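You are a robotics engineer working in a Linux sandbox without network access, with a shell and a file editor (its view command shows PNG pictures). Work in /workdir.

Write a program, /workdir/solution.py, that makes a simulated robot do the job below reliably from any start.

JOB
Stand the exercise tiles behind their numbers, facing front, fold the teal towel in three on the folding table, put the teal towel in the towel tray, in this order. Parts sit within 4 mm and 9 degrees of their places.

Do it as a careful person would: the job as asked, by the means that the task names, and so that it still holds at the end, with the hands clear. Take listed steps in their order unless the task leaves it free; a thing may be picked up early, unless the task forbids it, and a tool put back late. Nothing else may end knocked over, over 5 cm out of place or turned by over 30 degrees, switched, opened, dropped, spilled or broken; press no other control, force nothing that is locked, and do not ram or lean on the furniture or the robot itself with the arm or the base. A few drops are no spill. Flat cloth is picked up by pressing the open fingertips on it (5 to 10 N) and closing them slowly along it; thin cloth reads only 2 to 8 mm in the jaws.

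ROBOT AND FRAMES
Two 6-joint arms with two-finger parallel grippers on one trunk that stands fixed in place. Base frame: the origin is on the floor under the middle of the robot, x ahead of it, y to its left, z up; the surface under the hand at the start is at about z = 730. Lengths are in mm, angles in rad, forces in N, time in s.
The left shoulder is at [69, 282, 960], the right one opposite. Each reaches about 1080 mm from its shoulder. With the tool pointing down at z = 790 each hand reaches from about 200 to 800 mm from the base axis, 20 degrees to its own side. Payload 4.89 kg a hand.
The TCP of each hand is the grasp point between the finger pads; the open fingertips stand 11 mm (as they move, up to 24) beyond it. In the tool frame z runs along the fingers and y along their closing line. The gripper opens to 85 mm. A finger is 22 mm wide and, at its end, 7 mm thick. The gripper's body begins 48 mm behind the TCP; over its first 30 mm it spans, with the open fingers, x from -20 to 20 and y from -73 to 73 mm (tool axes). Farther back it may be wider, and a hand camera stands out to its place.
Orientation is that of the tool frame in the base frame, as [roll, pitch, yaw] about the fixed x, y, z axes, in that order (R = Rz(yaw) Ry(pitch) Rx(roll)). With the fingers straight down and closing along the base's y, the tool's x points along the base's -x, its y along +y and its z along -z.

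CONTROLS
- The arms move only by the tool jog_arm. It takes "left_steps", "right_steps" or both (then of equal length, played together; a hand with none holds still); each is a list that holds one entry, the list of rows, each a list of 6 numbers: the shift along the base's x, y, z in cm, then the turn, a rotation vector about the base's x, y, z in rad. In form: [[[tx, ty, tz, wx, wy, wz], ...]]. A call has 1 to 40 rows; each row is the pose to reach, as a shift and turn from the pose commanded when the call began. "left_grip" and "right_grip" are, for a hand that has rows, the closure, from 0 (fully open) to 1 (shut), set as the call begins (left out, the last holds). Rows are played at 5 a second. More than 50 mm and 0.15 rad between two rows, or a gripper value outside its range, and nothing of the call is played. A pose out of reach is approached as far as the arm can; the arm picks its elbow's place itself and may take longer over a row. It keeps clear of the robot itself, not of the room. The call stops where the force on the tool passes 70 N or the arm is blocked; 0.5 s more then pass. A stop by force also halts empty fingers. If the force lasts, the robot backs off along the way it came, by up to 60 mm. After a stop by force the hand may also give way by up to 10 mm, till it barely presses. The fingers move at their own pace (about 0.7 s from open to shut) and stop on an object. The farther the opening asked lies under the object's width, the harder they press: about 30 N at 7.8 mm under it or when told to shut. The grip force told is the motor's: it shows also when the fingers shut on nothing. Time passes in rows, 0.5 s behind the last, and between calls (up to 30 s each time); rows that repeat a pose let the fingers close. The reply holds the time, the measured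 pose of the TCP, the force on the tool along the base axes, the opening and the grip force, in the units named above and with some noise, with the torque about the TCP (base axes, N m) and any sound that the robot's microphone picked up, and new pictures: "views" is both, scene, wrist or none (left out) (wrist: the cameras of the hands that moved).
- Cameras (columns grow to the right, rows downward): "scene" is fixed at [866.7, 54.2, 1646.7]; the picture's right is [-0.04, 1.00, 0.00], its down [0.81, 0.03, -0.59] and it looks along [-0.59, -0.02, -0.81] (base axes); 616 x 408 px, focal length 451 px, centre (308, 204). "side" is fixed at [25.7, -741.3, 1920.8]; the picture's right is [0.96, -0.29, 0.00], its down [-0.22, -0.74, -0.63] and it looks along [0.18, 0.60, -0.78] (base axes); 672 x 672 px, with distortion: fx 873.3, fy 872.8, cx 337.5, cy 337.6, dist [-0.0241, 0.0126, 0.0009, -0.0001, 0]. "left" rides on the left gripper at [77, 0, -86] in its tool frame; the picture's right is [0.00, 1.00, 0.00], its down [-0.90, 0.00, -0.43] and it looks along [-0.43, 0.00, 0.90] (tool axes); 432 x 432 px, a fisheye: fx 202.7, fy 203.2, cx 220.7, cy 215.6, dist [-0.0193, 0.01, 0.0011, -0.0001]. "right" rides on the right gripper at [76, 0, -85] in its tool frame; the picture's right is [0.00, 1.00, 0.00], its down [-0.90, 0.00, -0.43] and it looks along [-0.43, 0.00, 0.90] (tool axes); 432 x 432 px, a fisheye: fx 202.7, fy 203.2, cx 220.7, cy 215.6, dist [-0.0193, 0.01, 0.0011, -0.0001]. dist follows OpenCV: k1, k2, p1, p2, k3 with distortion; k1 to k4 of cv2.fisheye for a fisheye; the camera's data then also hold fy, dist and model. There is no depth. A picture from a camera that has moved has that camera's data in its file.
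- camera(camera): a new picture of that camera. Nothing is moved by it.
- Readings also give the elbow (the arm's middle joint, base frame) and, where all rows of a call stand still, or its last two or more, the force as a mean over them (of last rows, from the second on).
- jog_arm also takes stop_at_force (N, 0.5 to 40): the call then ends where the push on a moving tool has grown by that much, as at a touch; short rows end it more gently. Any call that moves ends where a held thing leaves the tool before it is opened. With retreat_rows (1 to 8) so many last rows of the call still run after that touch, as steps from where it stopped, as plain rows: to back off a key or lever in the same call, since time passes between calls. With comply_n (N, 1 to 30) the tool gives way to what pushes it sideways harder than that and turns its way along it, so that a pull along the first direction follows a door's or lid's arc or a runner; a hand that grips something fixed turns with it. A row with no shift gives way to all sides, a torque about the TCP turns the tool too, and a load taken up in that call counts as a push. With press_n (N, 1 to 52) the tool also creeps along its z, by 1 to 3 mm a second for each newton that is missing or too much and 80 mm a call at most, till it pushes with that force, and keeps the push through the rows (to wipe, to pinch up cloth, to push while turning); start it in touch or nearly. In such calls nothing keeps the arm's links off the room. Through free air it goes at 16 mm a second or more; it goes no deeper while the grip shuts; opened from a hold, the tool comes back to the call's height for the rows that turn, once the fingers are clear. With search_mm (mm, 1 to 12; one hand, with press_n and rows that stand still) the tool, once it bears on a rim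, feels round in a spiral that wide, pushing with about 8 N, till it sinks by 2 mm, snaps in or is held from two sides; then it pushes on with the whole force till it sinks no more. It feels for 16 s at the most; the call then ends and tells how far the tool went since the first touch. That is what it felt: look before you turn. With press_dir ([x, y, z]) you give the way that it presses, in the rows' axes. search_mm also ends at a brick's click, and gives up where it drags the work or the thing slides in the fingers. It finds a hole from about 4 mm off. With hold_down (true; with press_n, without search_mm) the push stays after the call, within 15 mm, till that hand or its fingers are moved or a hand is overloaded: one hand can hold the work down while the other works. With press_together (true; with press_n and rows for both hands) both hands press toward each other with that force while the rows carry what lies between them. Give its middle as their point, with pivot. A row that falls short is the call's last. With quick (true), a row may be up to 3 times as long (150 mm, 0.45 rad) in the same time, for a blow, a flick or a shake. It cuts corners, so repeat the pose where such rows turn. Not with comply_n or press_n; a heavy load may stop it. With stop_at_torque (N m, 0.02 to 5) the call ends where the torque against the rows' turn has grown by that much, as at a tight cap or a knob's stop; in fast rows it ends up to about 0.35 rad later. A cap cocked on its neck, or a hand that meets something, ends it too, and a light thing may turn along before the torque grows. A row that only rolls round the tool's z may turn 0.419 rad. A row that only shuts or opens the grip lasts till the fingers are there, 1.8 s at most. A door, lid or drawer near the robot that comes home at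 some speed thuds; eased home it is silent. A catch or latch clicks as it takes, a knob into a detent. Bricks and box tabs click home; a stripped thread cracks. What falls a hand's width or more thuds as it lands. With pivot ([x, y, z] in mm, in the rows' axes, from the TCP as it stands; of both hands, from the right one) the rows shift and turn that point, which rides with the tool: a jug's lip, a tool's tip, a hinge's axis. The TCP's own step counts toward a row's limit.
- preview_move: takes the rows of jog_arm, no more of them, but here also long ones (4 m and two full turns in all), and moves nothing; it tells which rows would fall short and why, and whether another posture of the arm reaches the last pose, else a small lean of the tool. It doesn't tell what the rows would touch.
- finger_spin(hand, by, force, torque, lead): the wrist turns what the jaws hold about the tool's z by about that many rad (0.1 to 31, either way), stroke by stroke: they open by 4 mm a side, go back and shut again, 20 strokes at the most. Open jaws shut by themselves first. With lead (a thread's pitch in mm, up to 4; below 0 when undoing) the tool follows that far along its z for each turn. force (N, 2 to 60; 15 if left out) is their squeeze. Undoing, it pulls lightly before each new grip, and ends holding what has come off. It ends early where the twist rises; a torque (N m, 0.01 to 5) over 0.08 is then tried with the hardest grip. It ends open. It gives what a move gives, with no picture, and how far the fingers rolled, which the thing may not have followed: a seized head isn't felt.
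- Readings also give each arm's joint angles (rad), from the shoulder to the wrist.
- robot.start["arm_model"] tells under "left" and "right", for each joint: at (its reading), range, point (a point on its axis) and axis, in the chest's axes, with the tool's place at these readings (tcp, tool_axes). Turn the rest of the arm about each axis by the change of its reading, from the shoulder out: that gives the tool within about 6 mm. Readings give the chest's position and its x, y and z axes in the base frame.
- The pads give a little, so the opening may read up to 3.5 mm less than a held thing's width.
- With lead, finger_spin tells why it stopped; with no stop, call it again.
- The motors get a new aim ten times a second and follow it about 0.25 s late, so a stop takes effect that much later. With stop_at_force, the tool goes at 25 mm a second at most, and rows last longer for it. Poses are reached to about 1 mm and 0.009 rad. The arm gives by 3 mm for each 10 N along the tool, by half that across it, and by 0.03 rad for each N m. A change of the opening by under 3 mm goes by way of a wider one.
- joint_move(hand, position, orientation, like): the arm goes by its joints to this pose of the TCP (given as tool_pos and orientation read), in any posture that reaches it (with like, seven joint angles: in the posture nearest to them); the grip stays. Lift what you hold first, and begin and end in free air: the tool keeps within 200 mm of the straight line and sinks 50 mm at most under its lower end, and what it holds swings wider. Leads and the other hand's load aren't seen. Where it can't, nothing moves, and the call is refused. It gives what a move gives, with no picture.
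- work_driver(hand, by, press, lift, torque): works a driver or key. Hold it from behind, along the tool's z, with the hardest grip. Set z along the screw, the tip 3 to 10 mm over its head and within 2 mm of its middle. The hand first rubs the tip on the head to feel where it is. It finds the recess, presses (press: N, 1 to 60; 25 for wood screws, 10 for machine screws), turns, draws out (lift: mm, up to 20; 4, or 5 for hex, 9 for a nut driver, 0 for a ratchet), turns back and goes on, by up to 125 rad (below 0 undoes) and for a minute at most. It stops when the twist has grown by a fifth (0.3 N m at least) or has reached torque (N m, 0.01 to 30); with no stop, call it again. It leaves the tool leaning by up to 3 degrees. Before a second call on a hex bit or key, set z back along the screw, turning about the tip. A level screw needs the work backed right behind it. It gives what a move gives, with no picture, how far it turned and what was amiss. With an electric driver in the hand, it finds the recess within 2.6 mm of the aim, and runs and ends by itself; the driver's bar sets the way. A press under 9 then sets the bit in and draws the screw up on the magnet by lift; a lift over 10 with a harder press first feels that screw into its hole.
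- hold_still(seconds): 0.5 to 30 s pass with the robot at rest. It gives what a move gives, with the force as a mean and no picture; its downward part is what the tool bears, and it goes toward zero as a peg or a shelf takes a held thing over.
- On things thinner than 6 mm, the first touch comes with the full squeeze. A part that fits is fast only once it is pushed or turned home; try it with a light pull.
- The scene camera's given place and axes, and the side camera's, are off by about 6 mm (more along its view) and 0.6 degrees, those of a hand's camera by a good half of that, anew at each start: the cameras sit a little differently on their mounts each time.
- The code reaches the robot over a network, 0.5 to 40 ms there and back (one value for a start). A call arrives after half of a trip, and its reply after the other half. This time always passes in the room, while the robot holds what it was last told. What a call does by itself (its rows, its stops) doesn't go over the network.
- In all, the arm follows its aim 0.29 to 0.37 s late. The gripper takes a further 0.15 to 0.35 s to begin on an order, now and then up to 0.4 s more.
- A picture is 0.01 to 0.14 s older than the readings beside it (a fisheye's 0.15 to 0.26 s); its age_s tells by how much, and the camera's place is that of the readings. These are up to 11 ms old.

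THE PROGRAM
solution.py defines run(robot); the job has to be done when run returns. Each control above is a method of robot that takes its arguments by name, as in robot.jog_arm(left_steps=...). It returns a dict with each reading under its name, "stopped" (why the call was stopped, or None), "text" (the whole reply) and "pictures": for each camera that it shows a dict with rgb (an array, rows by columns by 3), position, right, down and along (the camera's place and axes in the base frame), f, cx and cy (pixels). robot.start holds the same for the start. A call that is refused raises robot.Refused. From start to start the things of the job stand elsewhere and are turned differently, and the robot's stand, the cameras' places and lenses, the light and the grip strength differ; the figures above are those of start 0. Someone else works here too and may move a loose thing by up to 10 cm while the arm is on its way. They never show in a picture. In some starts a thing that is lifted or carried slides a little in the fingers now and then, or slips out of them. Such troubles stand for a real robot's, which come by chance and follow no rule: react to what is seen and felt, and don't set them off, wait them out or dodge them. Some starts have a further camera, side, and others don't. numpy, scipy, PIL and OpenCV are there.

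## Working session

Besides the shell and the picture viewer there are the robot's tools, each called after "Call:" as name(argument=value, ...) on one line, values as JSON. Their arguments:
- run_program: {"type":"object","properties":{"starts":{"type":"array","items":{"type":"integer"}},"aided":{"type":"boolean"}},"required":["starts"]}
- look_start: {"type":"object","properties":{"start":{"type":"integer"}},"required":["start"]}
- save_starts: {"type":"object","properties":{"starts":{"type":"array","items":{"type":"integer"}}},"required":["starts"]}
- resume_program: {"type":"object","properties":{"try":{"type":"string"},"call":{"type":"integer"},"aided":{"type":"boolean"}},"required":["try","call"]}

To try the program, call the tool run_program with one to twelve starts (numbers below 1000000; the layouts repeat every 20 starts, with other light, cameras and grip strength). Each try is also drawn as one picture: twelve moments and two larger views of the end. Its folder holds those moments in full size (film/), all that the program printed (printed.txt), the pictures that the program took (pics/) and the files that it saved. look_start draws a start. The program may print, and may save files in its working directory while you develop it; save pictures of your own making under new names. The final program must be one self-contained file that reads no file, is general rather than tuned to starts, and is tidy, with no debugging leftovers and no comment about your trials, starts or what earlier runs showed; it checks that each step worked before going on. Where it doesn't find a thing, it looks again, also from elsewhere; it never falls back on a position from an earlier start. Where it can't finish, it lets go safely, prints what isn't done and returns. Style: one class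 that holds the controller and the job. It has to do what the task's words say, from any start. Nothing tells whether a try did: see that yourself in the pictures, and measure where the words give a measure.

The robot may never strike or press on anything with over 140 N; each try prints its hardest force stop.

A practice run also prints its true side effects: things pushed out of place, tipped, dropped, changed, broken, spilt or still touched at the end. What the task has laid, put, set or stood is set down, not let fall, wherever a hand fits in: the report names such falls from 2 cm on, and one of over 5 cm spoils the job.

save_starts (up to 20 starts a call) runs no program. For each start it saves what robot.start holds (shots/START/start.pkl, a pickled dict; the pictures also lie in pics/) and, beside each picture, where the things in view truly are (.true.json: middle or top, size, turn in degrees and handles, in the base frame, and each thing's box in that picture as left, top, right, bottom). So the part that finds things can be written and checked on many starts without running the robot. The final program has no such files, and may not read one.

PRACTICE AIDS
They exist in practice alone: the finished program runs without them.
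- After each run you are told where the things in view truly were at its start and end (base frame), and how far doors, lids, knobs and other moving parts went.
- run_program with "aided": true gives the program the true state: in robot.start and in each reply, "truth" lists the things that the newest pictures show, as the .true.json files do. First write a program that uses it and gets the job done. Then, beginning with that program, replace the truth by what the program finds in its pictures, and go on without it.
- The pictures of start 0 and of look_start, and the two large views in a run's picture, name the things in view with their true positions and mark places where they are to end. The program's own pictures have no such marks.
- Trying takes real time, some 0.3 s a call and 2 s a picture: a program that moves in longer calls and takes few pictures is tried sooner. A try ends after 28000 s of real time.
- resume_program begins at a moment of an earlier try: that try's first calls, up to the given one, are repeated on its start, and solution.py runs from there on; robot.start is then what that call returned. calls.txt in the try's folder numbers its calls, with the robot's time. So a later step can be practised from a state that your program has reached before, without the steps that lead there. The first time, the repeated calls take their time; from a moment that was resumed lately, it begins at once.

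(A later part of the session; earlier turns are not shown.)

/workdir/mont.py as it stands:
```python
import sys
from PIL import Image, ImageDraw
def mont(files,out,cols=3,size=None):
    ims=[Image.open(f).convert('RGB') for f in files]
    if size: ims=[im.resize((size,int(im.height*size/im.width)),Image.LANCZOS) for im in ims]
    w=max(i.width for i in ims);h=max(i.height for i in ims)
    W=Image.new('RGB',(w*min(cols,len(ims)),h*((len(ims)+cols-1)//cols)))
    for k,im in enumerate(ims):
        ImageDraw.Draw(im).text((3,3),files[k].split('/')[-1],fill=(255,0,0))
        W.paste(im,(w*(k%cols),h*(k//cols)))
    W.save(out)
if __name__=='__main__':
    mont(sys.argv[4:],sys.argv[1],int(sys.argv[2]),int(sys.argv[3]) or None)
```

View /workdir/pics/m.png

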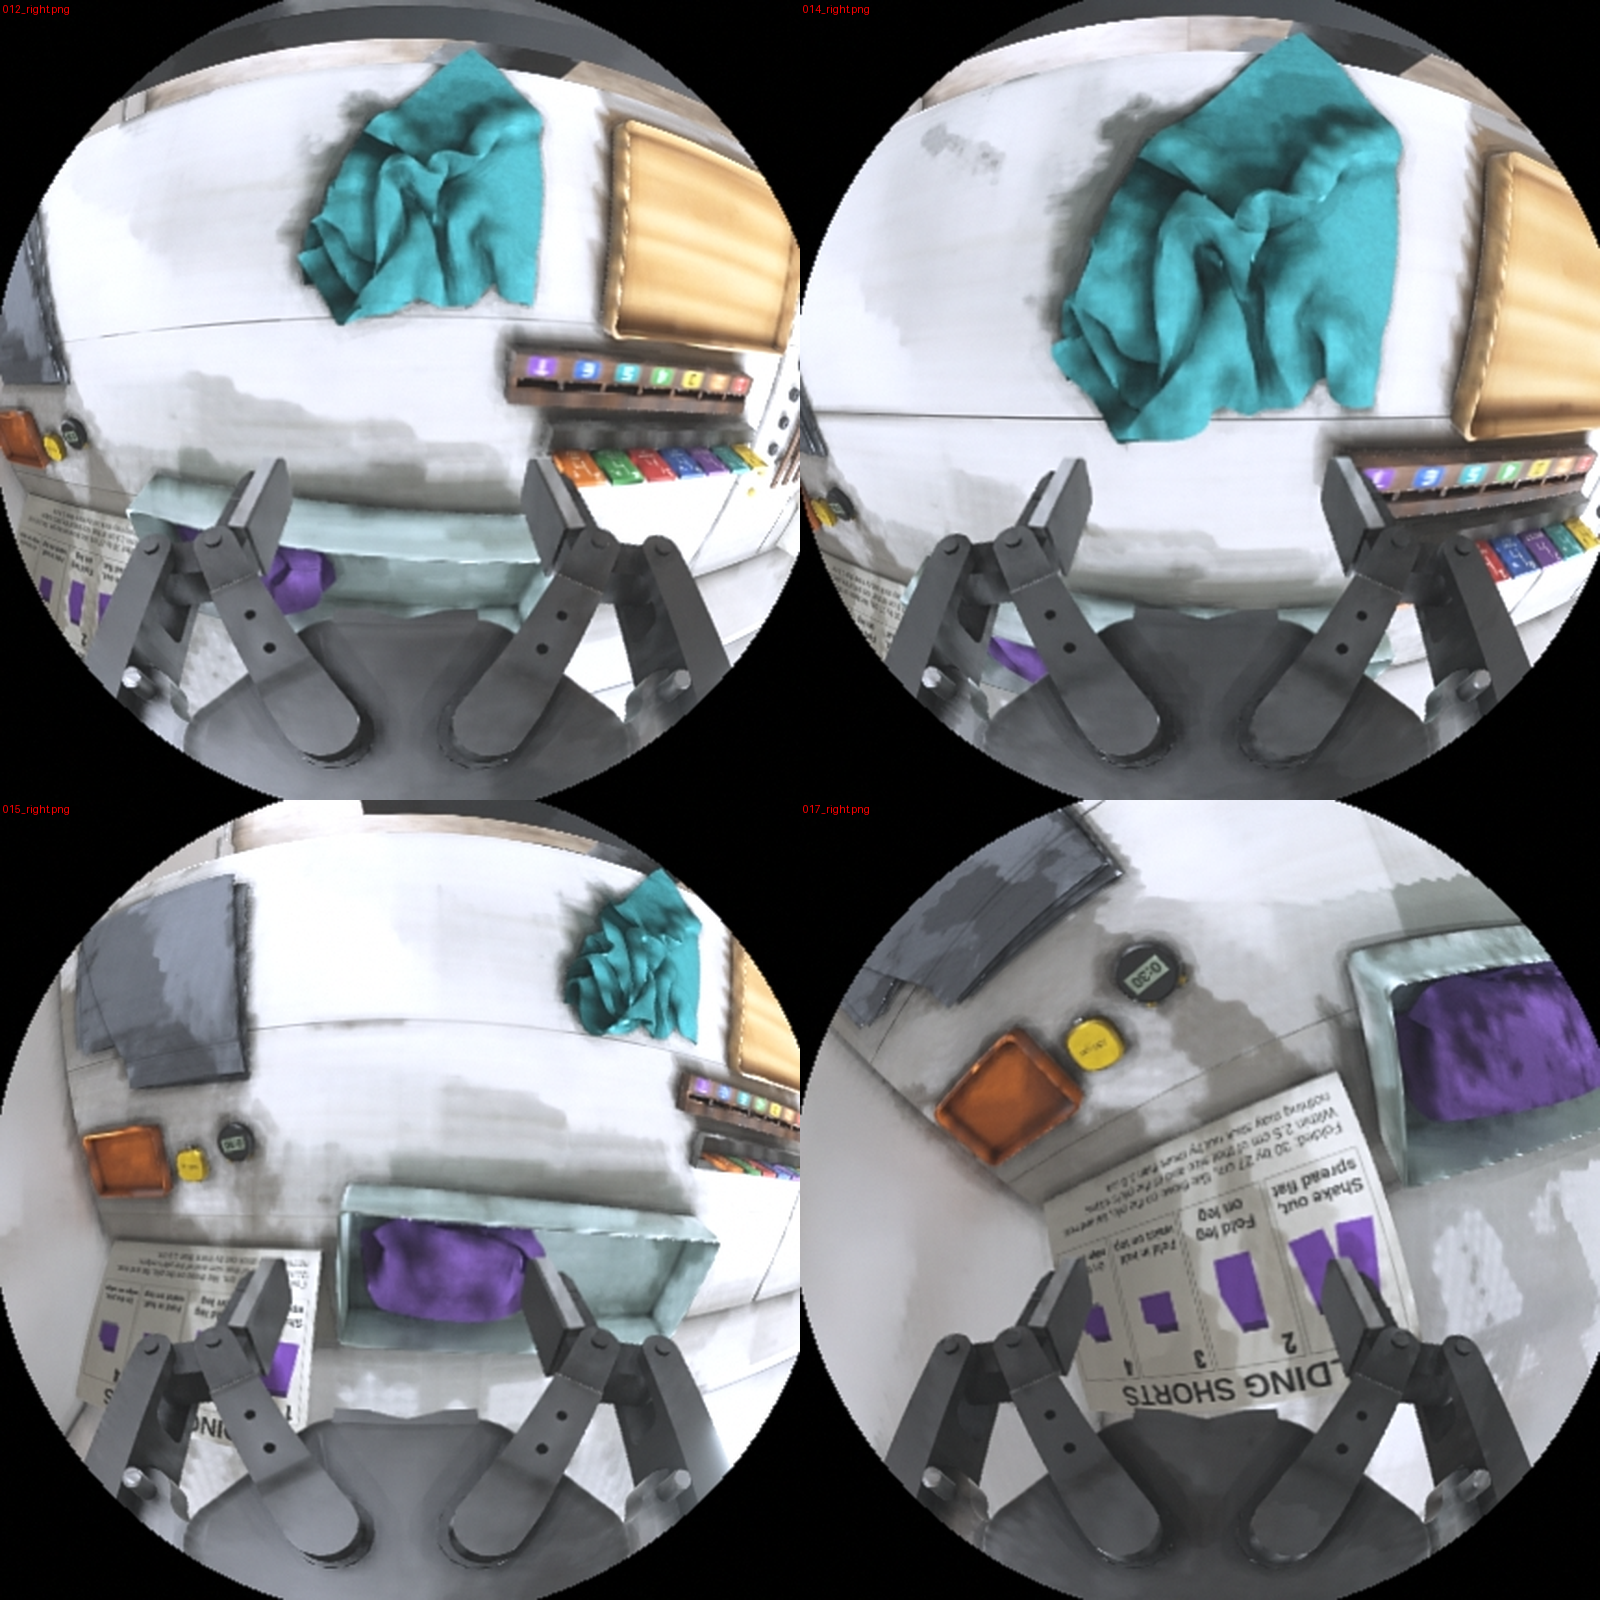

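View /workdir/runs/002_start0/film.png

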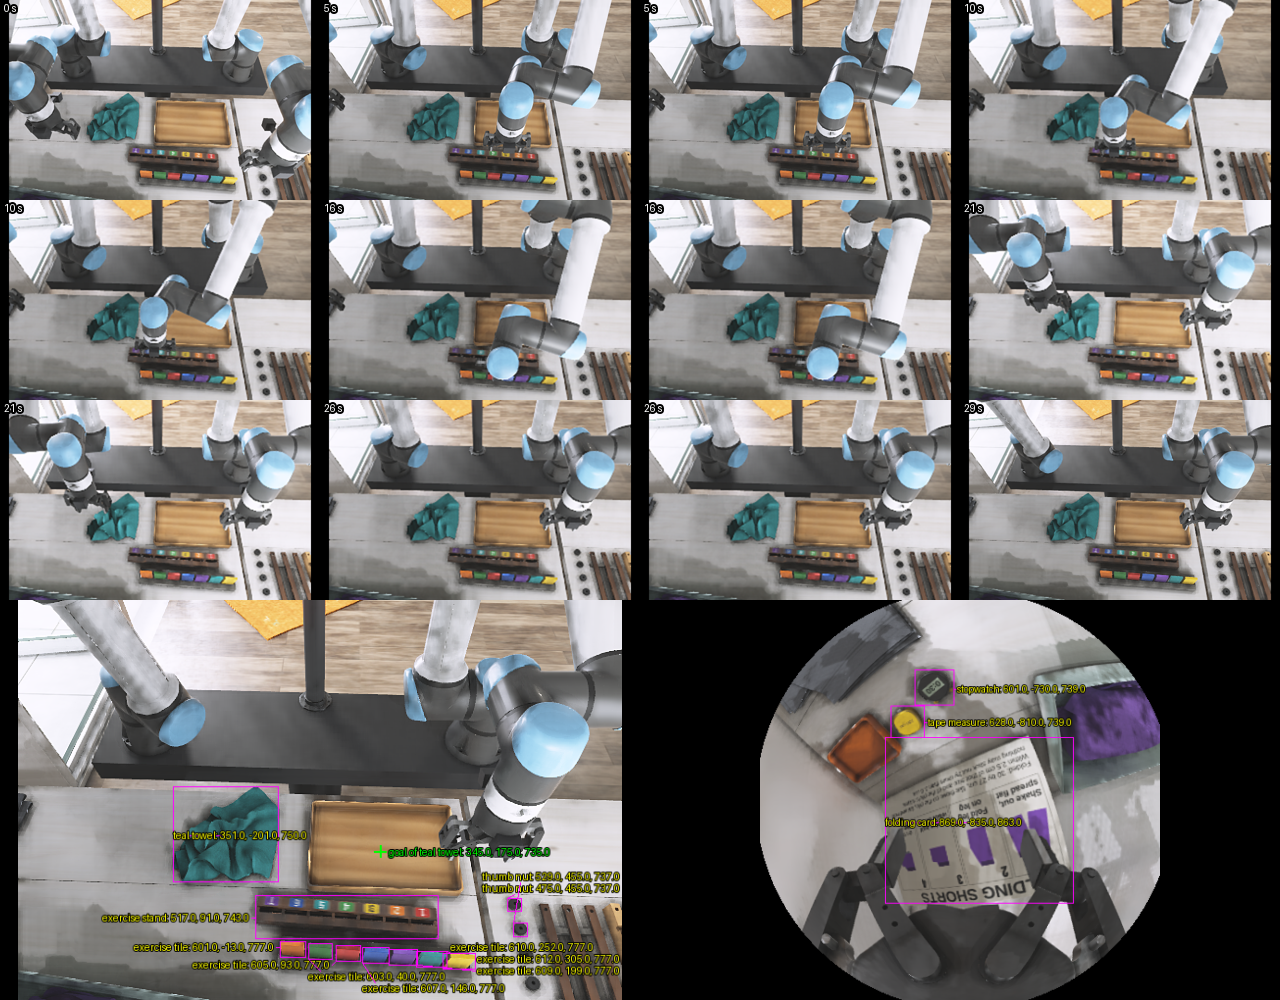

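```bash
cd /workdir; cat > vis.py <<'E'
import numpy as np, json, cv2
from PIL import Image
def load(path):
    c=json.load(open(path.replace('.png','.json')))
    for k in('position','right','down','along','dist'):
        if k in c: c[k]=np.array(c[k],float)
    c['rgb']=np.array(Image.open(path).convert('RGB'))
    return c
def project(c,P):
    d=np.asarray(P,float)-c['position']
    x,y,z=d@c['right'],d@c['down'],d@c['along']
    m=c.get('model')
    if m=='fisheye':
        r=np.hypot(x,y)+1e-9; t=np.arctan2(r,z); k=c['dist']; t2=t*t
        s=t*(1+t2*(k[0]+t2*(k[1]+t2*(k[2]+t2*k[3]))))/r
        u,v=x*s,y*s
    else:
        u,v=x/z,y/z
        if m:
            k1,k2,p1,p2,k3=c['dist']; r2=u*u+v*v; s=1+r2*(k1+r2*(k2+r2*k3))
            u,v=u*s+2*p1*u*v+p2*(r2+2*u*u), v*s+p1*(r2+2*v*v)+2*p2*u*v
    return np.stack([c['cx']+c['f']*u,c['cy']+c.get('fy',c['f'])*v],-1)
def sample(c,P):
    uv=project(c,P).astype(np.float32)
    return cv2.remap(c['rgb'],uv[...,0],uv[...,1],cv2.INTER_CUBIC)
def top(c,x0,x1,y0,y1,z=730,res=1.,grid=100):
    # up = +x, left = +y
    xs=np.arange(x1,x0,-res); ys=np.arange(y1,y0,-res)
    X,Y=np.meshgrid(xs,ys,indexing='ij')
    im=sample(c,np.stack([X,Y,np.full_like(X,z)],-1)).copy()
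    if grid:
        for x in range(int(np.ceil(x0/grid))*grid,int(x1),grid):
            r=int((x1-x)/res); im[r:r+1,::3]=(255,0,0); cv2.putText(im,str(x),(0,r-2),0,.4,(255,0,0))
        for y in range(int(np.ceil(y0/grid))*grid,int(y1),grid):
            r=int((y1-y)/res); im[::3,r:r+1]=(255,0,0); cv2.putText(im,str(y),(r+2,12),0,.4,(255,0,0))
    return im
def save(im,p): Image.fromarray(im).save(p)
E
python3 -c "
from vis import *
a=top(load('runs/002_start0/pics/015_right.png'),100,1000,-1100,300,res=1.4)
b=top(load('runs/002_start0/pics/012_right.png'),100,1000,-1100,300,res=1.4)
save(np.vstack([a,b]),'pics/m.png')
c=load('runs/002_start0/pics/003_left.png')
a=top(c,470,570,-120,300,z=756,res=.3,grid=0)
c=load('runs/002_start0/pics/004_left.png')
b=top(c,470,570,-120,300,z=756,res=.3,grid=0)
c=load('runs/002_start0/pics/009_left.png')
d=top(c,470,570,-120,300,z=756,res=.3,grid=0)
save(np.vstack([a,b,d]),'pics/m2.png')
"
python3 - <<'E'
import json,glob
for s in range(20):
    for f in glob.glob(f'/workdir/shots/{s}/pics/*.true.json'):
        for t in json.load(open(f))['things']:
            if t['name'] in('wash basket',) : print(s,t)
E
```

```text
2 {'name': 'wash basket', 'centre': [869.0, -350.0, 772.0], 'size': [600.0, 230.0, 85.0], 'yaw': -95.0, 'tilt': 0, 'foot_top_z': [730.0, 815.0], 'box': [-3, 518, 333, 679]}
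2 {'name': 'wash basket', 'centre': [869.0, -350.0, 772.0], 'size': [600.0, 230.0, 85.0], 'yaw': -95.0, 'tilt': 0, 'foot_top_z': [730.0, 815.0], 'box': [79, 80, 278, 216]}
2 {'name': 'wash basket', 'centre': [869.0, -350.0, 772.0], 'size': [600.0, 230.0, 85.0], 'yaw': -95.0, 'tilt': 0, 'foot_top_z': [730.0, 815.0], 'box': [82, 209, 361, 306]}
2 {'name': 'wash basket', 'centre': [869.0, -350.0, 772.0], 'size': [600.0, 230.0, 85.0], 'yaw': -95.0, 'tilt': 0, 'foot_top_z': [730.0, 815.0], 'box': [-1, 221, 149, 315]}
5 {'name': 'wash basket', 'centre': [823.0, -269.0, 772.0], 'size': [600.0, 230.0, 85.0], 'yaw': -88.0, 'tilt': 0, 'foot_top_z': [730.0, 815.0], 'box': [74, 102, 339, 311]}
5 {'name': 'wash basket', 'centre': [823.0, -269.0, 772.0], 'size': [600.0, 230.0, 85.0], 'yaw': -88.0, 'tilt': 0, 'foot_top_z': [730.0, 815.0], 'box': [0, 255, 280, 408]}
5 {'name': 'wash basket', 'centre': [823.0, -269.0, 772.0], 'size': [600.0, 230.0, 85.0], 'yaw': -88.0, 'tilt': 0, 'foot_top_z': [730.0, 815.0], 'box': [72, 216, 355, 307]}
5 {'name': 'wash basket', 'centre': [823.0, -269.0, 772.0], 'size': [600.0, 230.0, 85.0], 'yaw': -88.0, 'tilt': 0, 'foot_top_z': [730.0, 815.0], 'box': [1, 230, 156, 323]}
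8 {'name': 'wash basket', 'centre': [884.0, -285.0, 772.0], 'size': [600.0, 230.0, 85.0], 'yaw': -87.0, 'tilt': 0, 'foot_top_z': [730.0, 815.0], 'box': [-3, 408, 228, 679]}
8 {'name': 'wash basket', 'centre': [884.0, -285.0, 772.0], 'size': [600.0, 230.0, 85.0], 'yaw': -87.0, 'tilt': 0, 'foot_top_z': [730.0, 815.0], 'box': [402, 325, 582, 408]}
8 {'name': 'wash basket', 'centre': [884.0, -285.0, 772.0], 'size': [600.0, 230.0, 85.0], 'yaw': -87.0, 'tilt': 0, 'foot_top_z': [730.0, 815.0], 'box': [56, 240, 311, 335]}
8 {'name': 'wash basket', 'centre': [884.0, -285.0, 772.0], 'size': [600.0, 230.0, 85.0], 'yaw': -87.0, 'tilt': 0, 'foot_top_z': [730.0, 815.0], 'box': [11, 239, 168, 332]}
14 {'name': 'wash basket', 'centre': [799.0, -117.0, 772.0], 'size': [600.0, 230.0, 85.0], 'yaw': -88.0, 'tilt': 0, 'foot_top_z': [730.0, 815.0], 'box': [208, 611, 444, 679]}
14 {'name': 'wash basket', 'centre': [799.0, -117.0, 772.0], 'size': [600.0, 230.0, 85.0], 'yaw': -88.0, 'tilt': 0, 'foot_top_z': [730.0, 815.0], 'box': [149, 81, 274, 194]}
14 {'name': 'wash basket', 'centre': [799.0, -117.0, 772.0], 'size': [600.0, 230.0, 85.0], 'yaw': -88.0, 'tilt': 0, 'foot_top_z': [730.0, 815.0], 'box': [76, 235, 374, 323]}
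14 {'name': 'wash basket', 'centre': [799.0, -117.0, 772.0], 'size': [600.0, 230.0, 85.0], 'yaw': -88.0, 'tilt': 0, 'foot_top_z': [730.0, 815.0], 'box': [6, 226, 177, 322]}
```

View /workdir/pics/m.png

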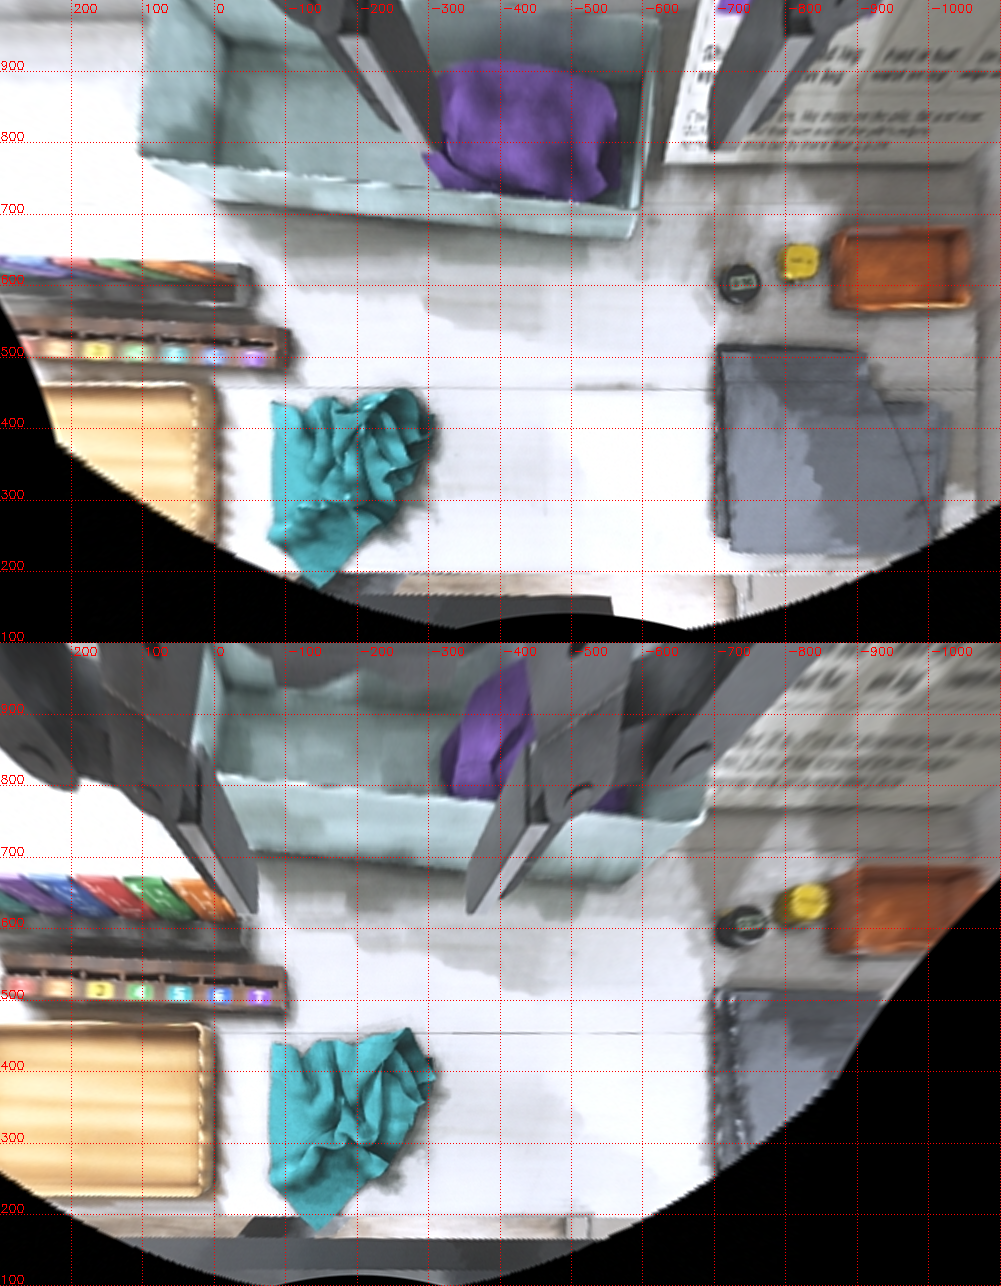

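View /workdir/pics/m2.png

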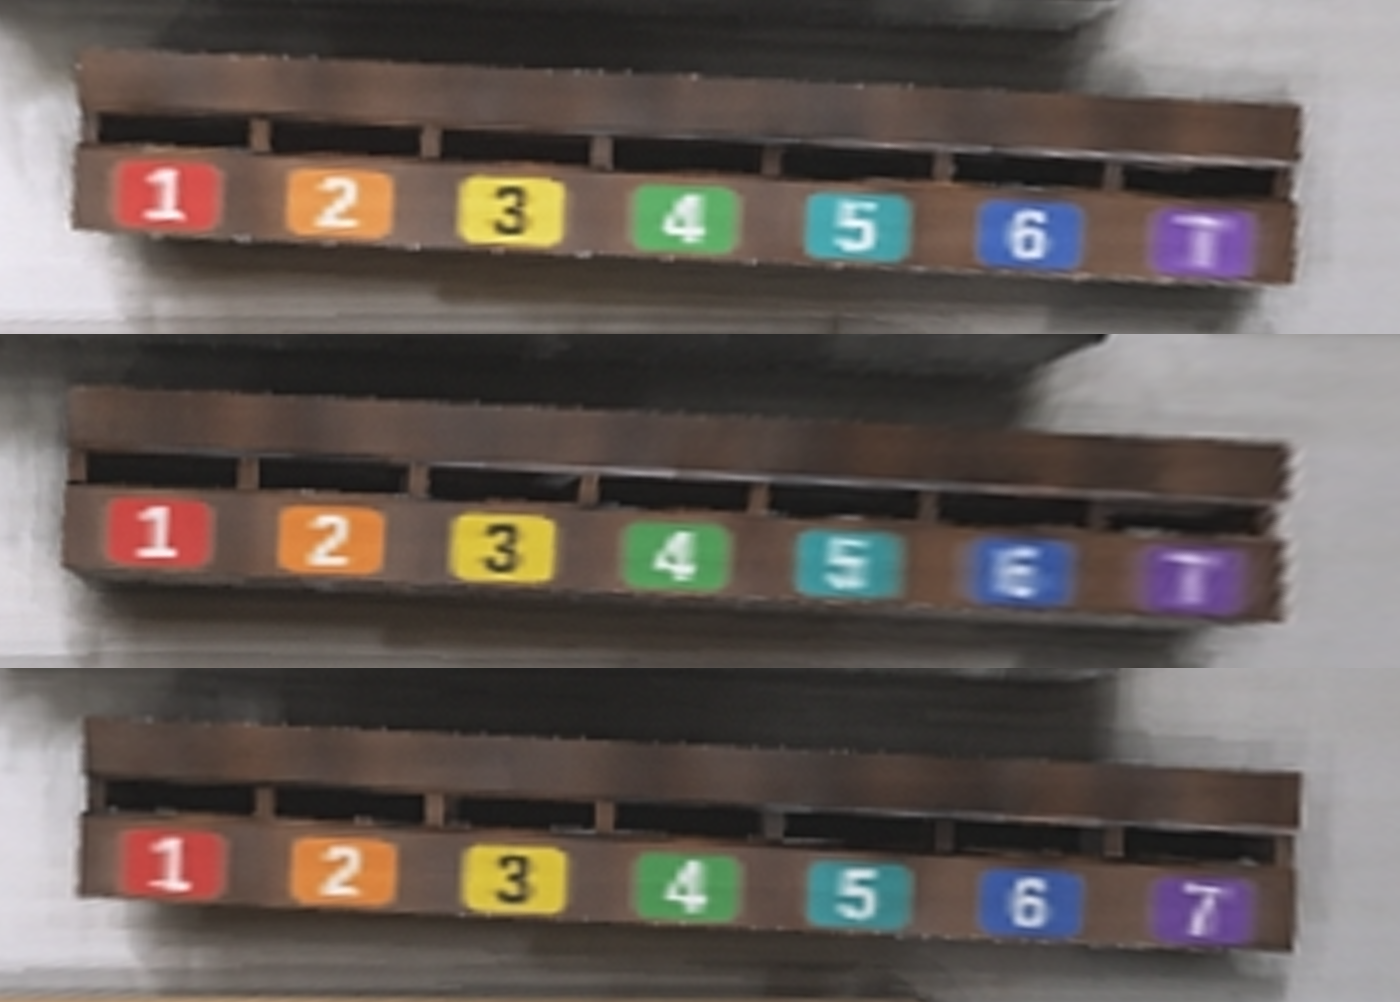

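```bash
cd /workdir; grep -E "^(time|left_tool_pos|left_orient)" runs/002_start0/printed.txt | paste - - - | head -10
cat > devlib.py <<'E'
import numpy as np, pickle, time
from scipy.spatial.transform import Rotation as Rot
DOWN=np.array([[-1,0,0],[0,1,0],[0,0,-1.]])
def Rz(a): return Rot.from_euler('z',a,degrees=True).as_matrix()
def Ry(a): return Rot.from_euler('y',a,degrees=True).as_matrix()
def Rx(a): return Rot.from_euler('x',a,degrees=True).as_matrix()
class Dev:
    def __init__(s,robot):
        s.r=robot; s.last=robot.start; s.n=0
    def pos(s,h): return np.array(s.last[h+'_tool_pos'],float)
    def rot(s,h): return Rot.from_euler('xyz',s.last[h+'_orientation']).as_matrix()
    def call(s,name='jog_arm',**k):
        r=getattr(s.r,name)(**k); s.n+=1
        if 'left_tool_pos' in r:
            s.last=r
            hs=[h for h in('left','right') if h+'_steps' in k] or ['left','right']
            print(s.n,'t',r['time'],*[f"| {h[0]} {r[h+'_tool_pos']} F{r.get(h+'_mean force',r[h+'_force'])} w{r[h+'_grip_width']} g{r[h+'_grasp_force']}" for h in hs],r['stopped'] or '',
              [l for l in r['text'].split('\n') if not l.startswith(('left','right','chest','time'))] or '')
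        return r
    def path(s,paths,step=40,hold=2,**k):
        """paths: {hand:[(p,R),...]} same number of waypoints"""
        hs=list(paths); rows={h:[] for h in hs}
        cur={h:(s.pos(h),s.rot(h)) for h in hs}
        for i in range(len(paths[hs[0]])):
            tg={}
            for h in hs:
                p,R=paths[h][i]; tg[h]=(np.array(p,float),cur[h][1] if R is None else R)
            n=max(int(max(1,np.ceil(np.linalg.norm(tg[h][0]-cur[h][0])/step),np.ceil(Rot.from_matrix(tg[h][1]@cur[h][1].T).magnitude()/.13))) for h in hs)
            for h in hs:
                w=Rot.from_matrix(tg[h][1]@cur[h][1].T).as_rotvec()
                for j in range(1,n+1):
                    rows[h].append((cur[h][0]+(tg[h][0]-cur[h][0])*j/n,Rot.from_rotvec(w*j/n).as_matrix()@cur[h][1]))
            cur=tg
        for h in hs: rows[h]+=[rows[h][-1]]*hold
        N=len(rows[hs[0]]); views=k.pop('views',None)
        base={h:(s.pos(h),s.rot(h)) for h in hs}
        for a in range(0,N,40):
            kk=dict(k)
            for h in hs:
                kk[h+'_steps']=[[[float(v) for v in np.r_[(p-base[h][0])/10,Rot.from_matrix(R@base[h][1].T).as_rotvec()]] for p,R in rows[h][a:a+40]]]
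                base[h]=rows[h][min(a+39,N-1)]
            if views and a+40>=N: kk['views']=views
            r=s.call(**kk)
            if r['stopped']: break
        return r
    def go(s,h,p,R=None,grip=None,**k):
        if grip is not None: k[h+'_grip']=grip
        return s.path({h:[(p,R)]},**k)
    def still(s,h,n=3,grip=None,**k):
        for hh in ([h] if isinstance(h,str) else h):
            k[hh+'_steps']=[[[0.]*6]*n]
            if grip is not None: k[hh+'_grip']=grip
        return s.call(**k)
    def cam(s,c):
        r=s.r.camera(camera=c); s.n+=1
        for t in r.get('truth',[]):
            if t['name']=='teal towel': print('   ',c,{k:v for k,v in t.items() if k not in('name','box')})
        return r['pictures'][c]
    def towel(s,c='scene'):
        r=s.r.camera(camera=c); s.n+=1
        for t in r.get('truth',[]):
            if t['name']=='teal towel':
                print('   ',c,{k:v for k,v in t.items() if k not in('name','box')}); return t
E
cat > e1.py <<'E'
def run(robot):
    d=Dev(robot)
    d.go('left',[450,250,1000],DOWN)
    R=Rz(45)@DOWN
    # closing line along the corner's bisector
    R=Rz(-45)@DOWN
    c=np.array([436,-81.]); u=np.array([-.7,-.7])
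    p=c+u*22
    d.go('right',[*p,830],R,grip=0.3,views='wrist')
    d.go('right',[*p,775],R)
    d.go('right',[*p,735],R,stop_at_force=4,step=5,hold=0)
    d.still('right',4,press_n=7,views='wrist')
    for g in(.5,.7,.85,1):
        d.still('right',3,grip=g,press_n=7)
    d.still('right',2,views='wrist')
    d.go('right',[*p,820],R,step=20,views='wrist')
    d.towel()
    d.go('right',[420,-250,1330],R,step=30,views='wrist')
    d.towel(); d.cam('side')
    d.go('left',[420,100,950],Rx(-60)@Rz(-90)@DOWN,views='wrist')
E
cat devlib.py e1.py > solution.py
```

```text
time: 2.5	left_tool_pos: [648.3, 323.4, 1040.2]	left_orientation: [3.141, 0.0, 3.141]
time: 4.7	left_tool_pos: [562.2, 122.5, 959.0]	left_orientation: [3.141, 0.0, 3.141]
time: 6.1	left_tool_pos: [561.1, 119.4, 879.7]	left_orientation: [3.141, 0.0, 3.141]
time: 7.8	left_tool_pos: [540.8, 221.7, 861.5]	left_orientation: [3.141, 0.0, 3.141]
time: 9.8	left_tool_pos: [538.6, 20.5, 861.8]	left_orientation: [3.141, 0.0, 3.141]
time: 11.8	left_tool_pos: [497.4, 201.1, 858.4]	left_orientation: [3.141, 0.436, 3.141]
time: 13.7	left_tool_pos: [496.2, 38.8, 857.6]	left_orientation: [3.141, 0.436, 3.141]
time: 16.1	left_tool_pos: [578.3, 98.1, 858.9]	left_orientation: [-3.14, -0.351, 3.14]
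time: 18.5	left_tool_pos: [499.4, 299.6, 1001.3]	left_orientation: [-3.14, 0.002, -3.14]
time: 21.1	left_tool_pos: [499.6, 299.6, 1001.3]	left_orientation: [-3.14, 0.002, -3.14]
```

Call:
run_program(starts=[0], aided=true)

```text
start 0: the program ran to its end; ended at 29 s after 16 calls; force stops 0; side effects: gym towel is still touched; picture: runs/003_start0/film.png
truly, at the start (base frame, mm): exercise stand middle [517.0, 91.0, 743.0], turned -92.0 degrees; exercise tile middle [605.0, 93.0, 777.0], turned -92.0 degrees; exercise tile middle [601.0, -13.0, 777.0], turned -92.0 degrees; exercise tile middle [612.0, 305.0, 777.0], turned -92.0 degrees; exercise tile middle [603.0, 40.0, 777.0], turned -92.0 degrees; exercise tile middle [610.0, 252.0, 777.0], turned -92.0 degrees; exercise tile middle [607.0, 146.0, 777.0], turned -92.0 degrees; exercise tile middle [609.0, 199.0, 777.0], turned -92.0 degrees; teal towel middle [351.0, -201.0, 750.0], its own corners [[349.0, -227.0, 733.0], [418.0, -303.0, 737.0], [436.0, -81.0, 743.0], [172.0, -141.0, 733.0]], 33% lying open; folding table top [585.0, -345.0, 730.0], turned -90.0 degrees; towel tray top [345.0, 175.0, 735.0], turned -90.0 degrees; thumb nut middle [637.0, 455.0, 737.0], turned -90.0 degrees; press cap middle [688.0, 455.0, 738.0], turned -90.0 degrees; thumb nut middle [583.0, 455.0, 737.0], turned -90.0 degrees; press cap middle [736.0, 455.0, 738.0], turned -90.0 degrees; tile holder middle [603.0, 146.0, 743.0], turned -92.0 degrees
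truly, at the end (base frame, mm): exercise stand middle [517.0, 91.0, 743.0], turned -92.0 degrees; exercise tile middle [605.0, 93.0, 777.0], turned -92.0 degrees; exercise tile middle [601.0, -13.0, 777.0], turned -92.0 degrees; exercise tile middle [612.0, 305.0, 777.0], turned -92.0 degrees; exercise tile middle [603.0, 40.0, 777.0], turned -92.0 degrees; exercise tile middle [610.0, 252.0, 777.0], turned -92.0 degrees; exercise tile middle [607.0, 146.0, 777.0], turned -92.0 degrees; exercise tile middle [609.0, 199.0, 777.0], turned -92.0 degrees; teal towel middle [425.0, -251.0, 1048.0], its own corners [[428.0, -219.0, 790.0], [371.0, -307.0, 905.0], [419.0, -243.0, 1306.0], [352.0, -193.0, 1052.0]], 11% lying open; folding table top [585.0, -345.0, 730.0], turned -90.0 degrees; towel tray top [345.0, 175.0, 735.0], turned -90.0 degrees; towel tray middle [345.0, 175.0, 745.0], turned -90.0 degrees; tile holder middle [603.0, 146.0, 743.0], turned -92.0 degrees; thumb nut middle [475.0, 455.0, 737.0], turned -90.0 degrees; thumb nut middle [529.0, 455.0, 737.0], turned -90.0 degrees; thumb nut middle [583.0, 455.0, 737.0], turned -90.0 degrees
1 t 2.3 | l [449.9, 251.7, 999.1] F[-0.62, -0.18, -0.51] w85.1 g0.1  
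2 t 4.9 | r [422.5, -96.1, 828.3] F[-0.37, 0.36, -0.39] w59.2 g0.1  
3 t 6.3 | r [419.6, -97.7, 776.7] F[0.12, 0.02, -0.16] w59.2 g0.0  
4 t 8.2 | r [419.9, -95.3, 756.4] F[-0.5, 1.0, 1.9] w59.4 g0.6 stopped in row 7 (right hand): the force on the tool changed by as much as was asked; the commanded pose now lies on the row's line, as far along as the tool got ["stopped in row 7 (right hand): the force on the tool changed by as much as was asked; the commanded pose now lies on the row's line, as far along as the tool got"]
5 t 9.7 | r [420.3, -95.3, 755.4] F[-0.38, 0.05, 4.95] w59.4 g1.7  
6 t 11.3 | r [419.7, -95.8, 758.1] F[-1.53, -2.53, 9.85] w43.8 g2.3  
7 t 13.1 | r [420.1, -95.8, 760.1] F[-1.65, -1.23, 8.01] w25.3 g1.6  
8 t 15.2 | r [420.0, -95.7, 760.9] F[-0.96, -1.14, 7.19] w13.5 g3.3  
9 t 17.4 | r [419.6, -95.6, 761.1] F[-1.06, -1.15, 6.52] w4.1 g29.2  
10 t 18.4 | r [419.6, -95.6, 761.1] F[-1.07, -1.05, 6.74] w4.1 g30.2  
11 t 20.1 | r [420.1, -96.8, 818.0] F[-0.4, 0.14, 0.14] w4.1 g29.7  
    scene {'centre': [354.0, -199.0, 753.0], 'corners': [[174.0, -135.0, 733.0], [402.0, -303.0, 741.0], [452.0, -269.0, 752.0], [342.0, -59.0, 763.0]], 'top_z': 812.0, 'own_corners': [[349.0, -227.0, 733.0], [418.0, -303.0, 737.0], [417.0, -92.0, 797.0], [174.0, -135.0, 733.0]], 'lies_open': 0.35}
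13 t 24.7 | r [422.1, -248.0, 1327.3] F[-0.31, -0.06, -0.48] w4.1 g29.7  
    scene {'centre': [425.0, -250.0, 1047.0], 'corners': [[360.0, -284.0, 942.0], [432.0, -319.0, 891.0], [505.0, -246.0, 849.0], [405.0, -175.0, 1039.0]], 'top_z': 1321.0, 'own_corners': [[433.0, -218.0, 790.0], [367.0, -297.0, 905.0], [419.0, -244.0, 1306.0], [349.0, -202.0, 1052.0]], 'lies_open': 0.11}
    side {'centre': [426.0, -249.0, 1047.0], 'corners': [[359.0, -281.0, 942.0], [430.0, -317.0, 891.0], [505.0, -244.0, 849.0], [406.0, -173.0, 1039.0]], 'top_z': 1321.0, 'own_corners': [[435.0, -214.0, 790.0], [365.0, -294.0, 905.0], [419.0, -244.0, 1306.0], [351.0, -202.0, 1051.0]], 'lies_open': 0.11}
16 t 28.9 | l [419.8, 99.6, 950.1] F[-0.33, -0.01, 0.35] w85.1 g0.2
```

```bash
cd /workdir; R=$(ls -d runs/* | tail -1); python3 mont.py pics/m.png 4 480 $(ls $R/pics/*.png | grep -v 000_)
```

```text
(no output)
```

View /workdir/pics/m.png

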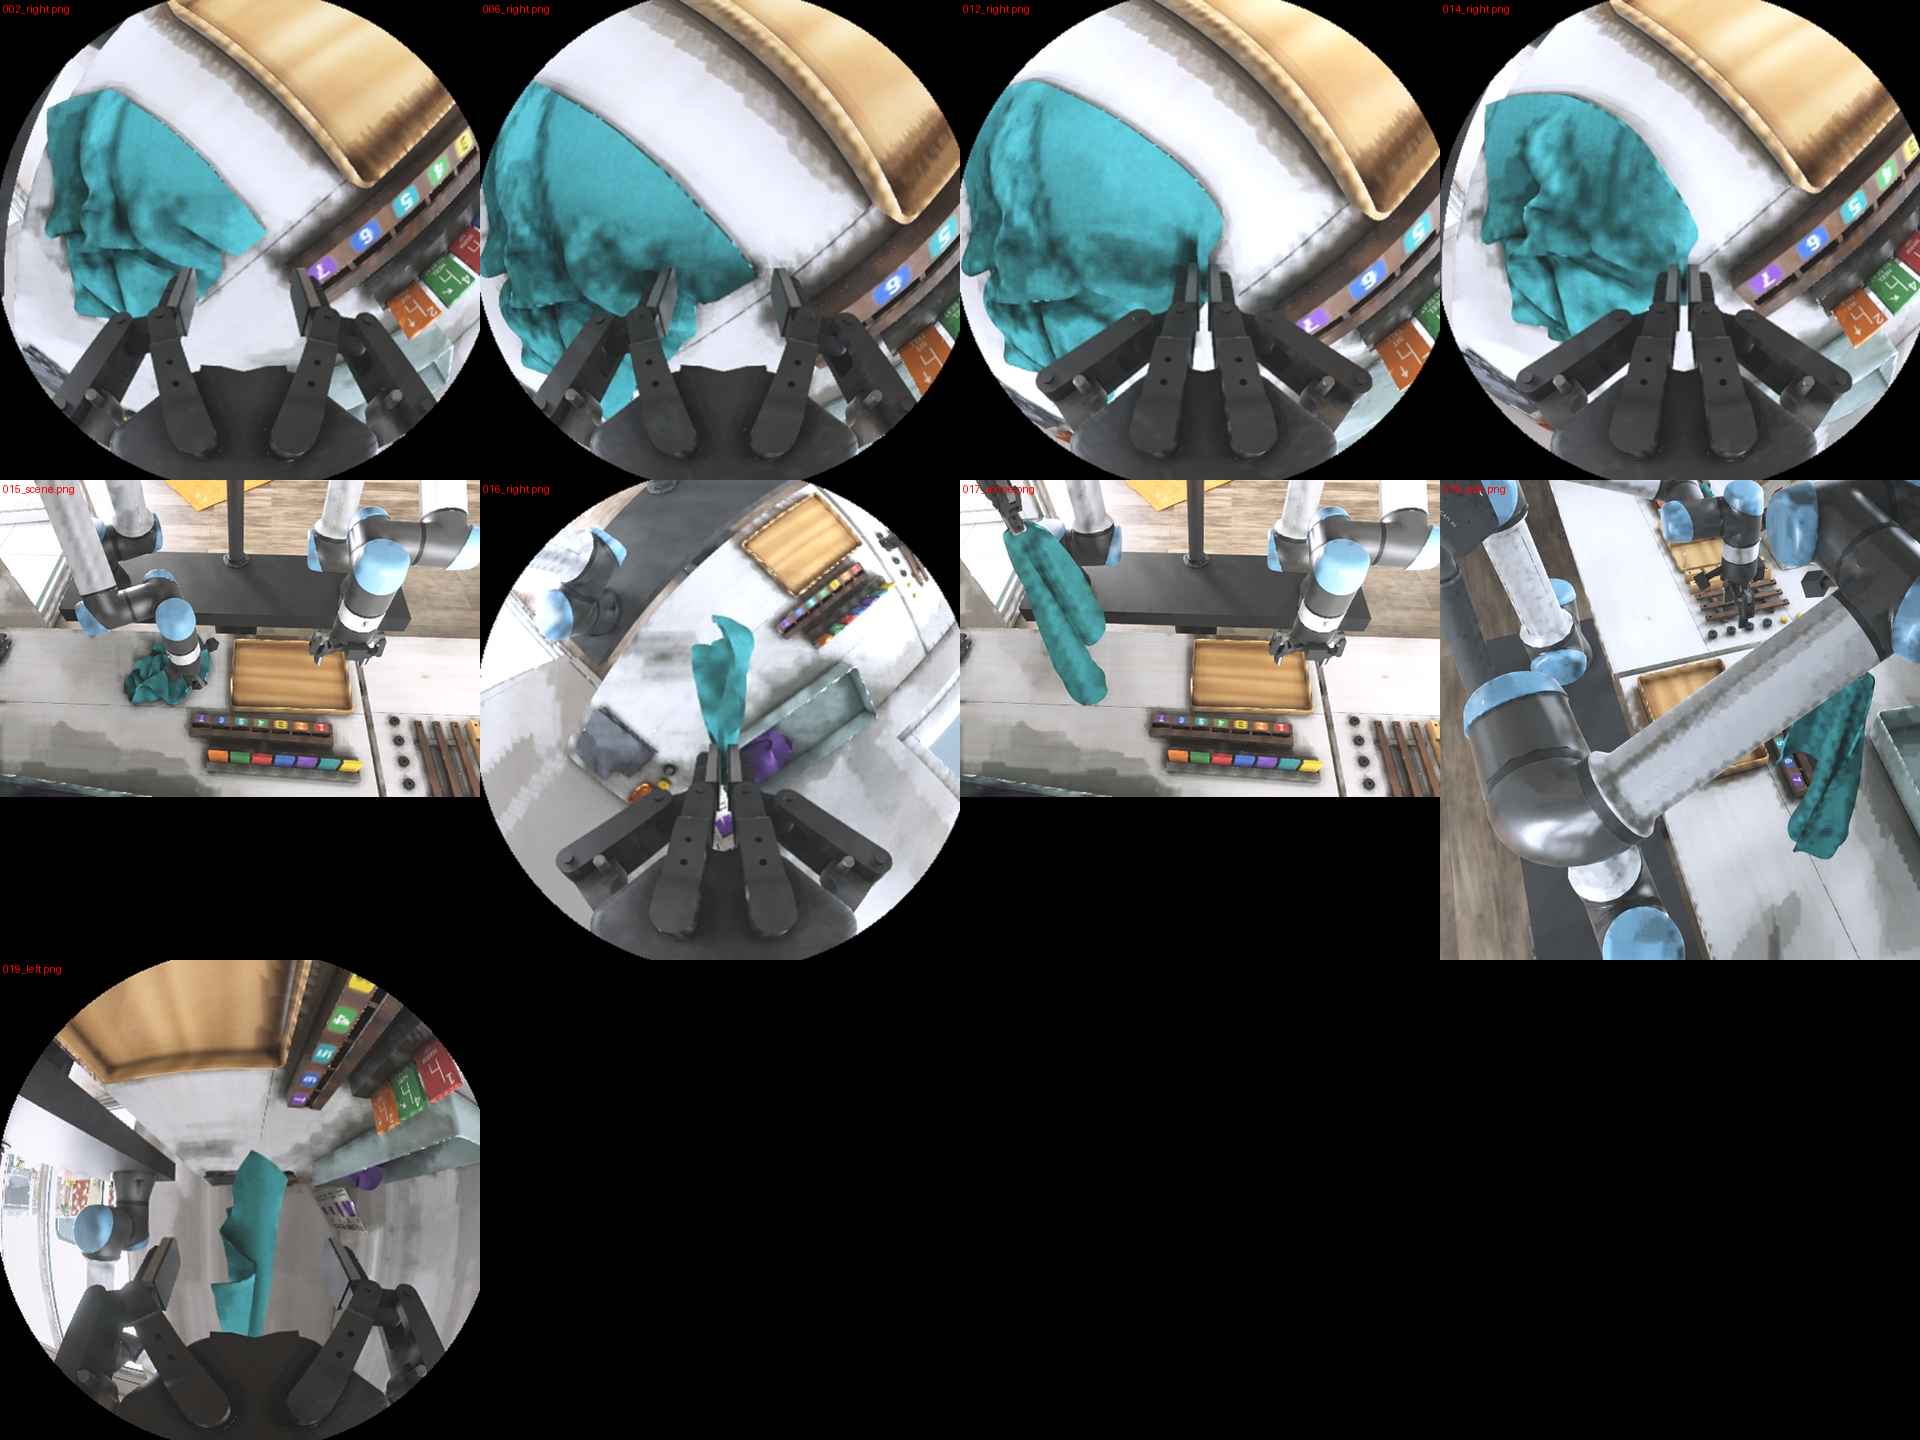

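```bash
cd /workdir; cat >> devlib.py <<'E'
    def pinch(s,tg,open_=0.45,views=None):
        """tg {hand:(xy,R)}"""
        s.path({h:[([*p,830],R)] for h,(p,R) in tg.items()},**{h+'_grip':open_ for h in tg})
        for h,(p,R) in tg.items():
            s.go(h,[*p,770],R,hold=1)
            s.go(h,[*p,735],R,stop_at_force=3,step=5,hold=0)
        for h in tg:
            s.still(h,2,press_n=7,views=views or 'none')
            s.still(h,3,grip=(open_+1)/2,press_n=7)
            s.still(h,3,grip=1,press_n=7,views=views or 'none')
def closing(u,cam):
    """tool down, closing line along u, camera side nearest to cam"""
    y=np.array([u[0],u[1],0.]);y/=np.linalg.norm(y); z=np.array([0,0,-1.]); x=np.cross(y,z)
    if x[:2]@np.array(cam)<0: x,y=-x,-y
    return np.stack([x,y,z],1)
E
cat > e2.py <<'E'
def run(robot):
    d=Dev(robot)
    R=d.rot('right')
    d.go('right',[400,-640,1320],R,step=30,hold=5)
    d.path({'right':[([400,-620,1260],R),([380,-105,775],R)]},step=25)
    d.go('right',[380,-100,762],R)
    d.still('right',3,grip=.6)
    d.go('right',[380,-100,900],R)
    d.go('right',[480,-350,1050],DOWN,views='wrist',grip=0)
    t=d.towel()
    c=np.array(t['own_corners'])[:,:2]
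    u=c[0]-c[2];u/=np.linalg.norm(u)
    d.pinch({'left':(c[2]+u*18,closing(u,(-1,0))),'right':(c[0]-u*18,closing(u,(-1,0)))},views='wrist')
    l,r=d.pos('left'),d.pos('right')
    d.path({'left':[([*l[:2],850],None),([350,-130,1100],DOWN)],'right':[([*r[:2],850],None),([350,-600,1100],DOWN)]},step=25)
    d.towel()
    for k in range(3):
        d.go('right',[350,-610-k*12,1100],DOWN)
    d.towel()
    d.still(['left','right'],2,views='wrist')
    d.cam('side')
E
cat devlib.py e2.py > solution.py
```

```text
(no output)
```

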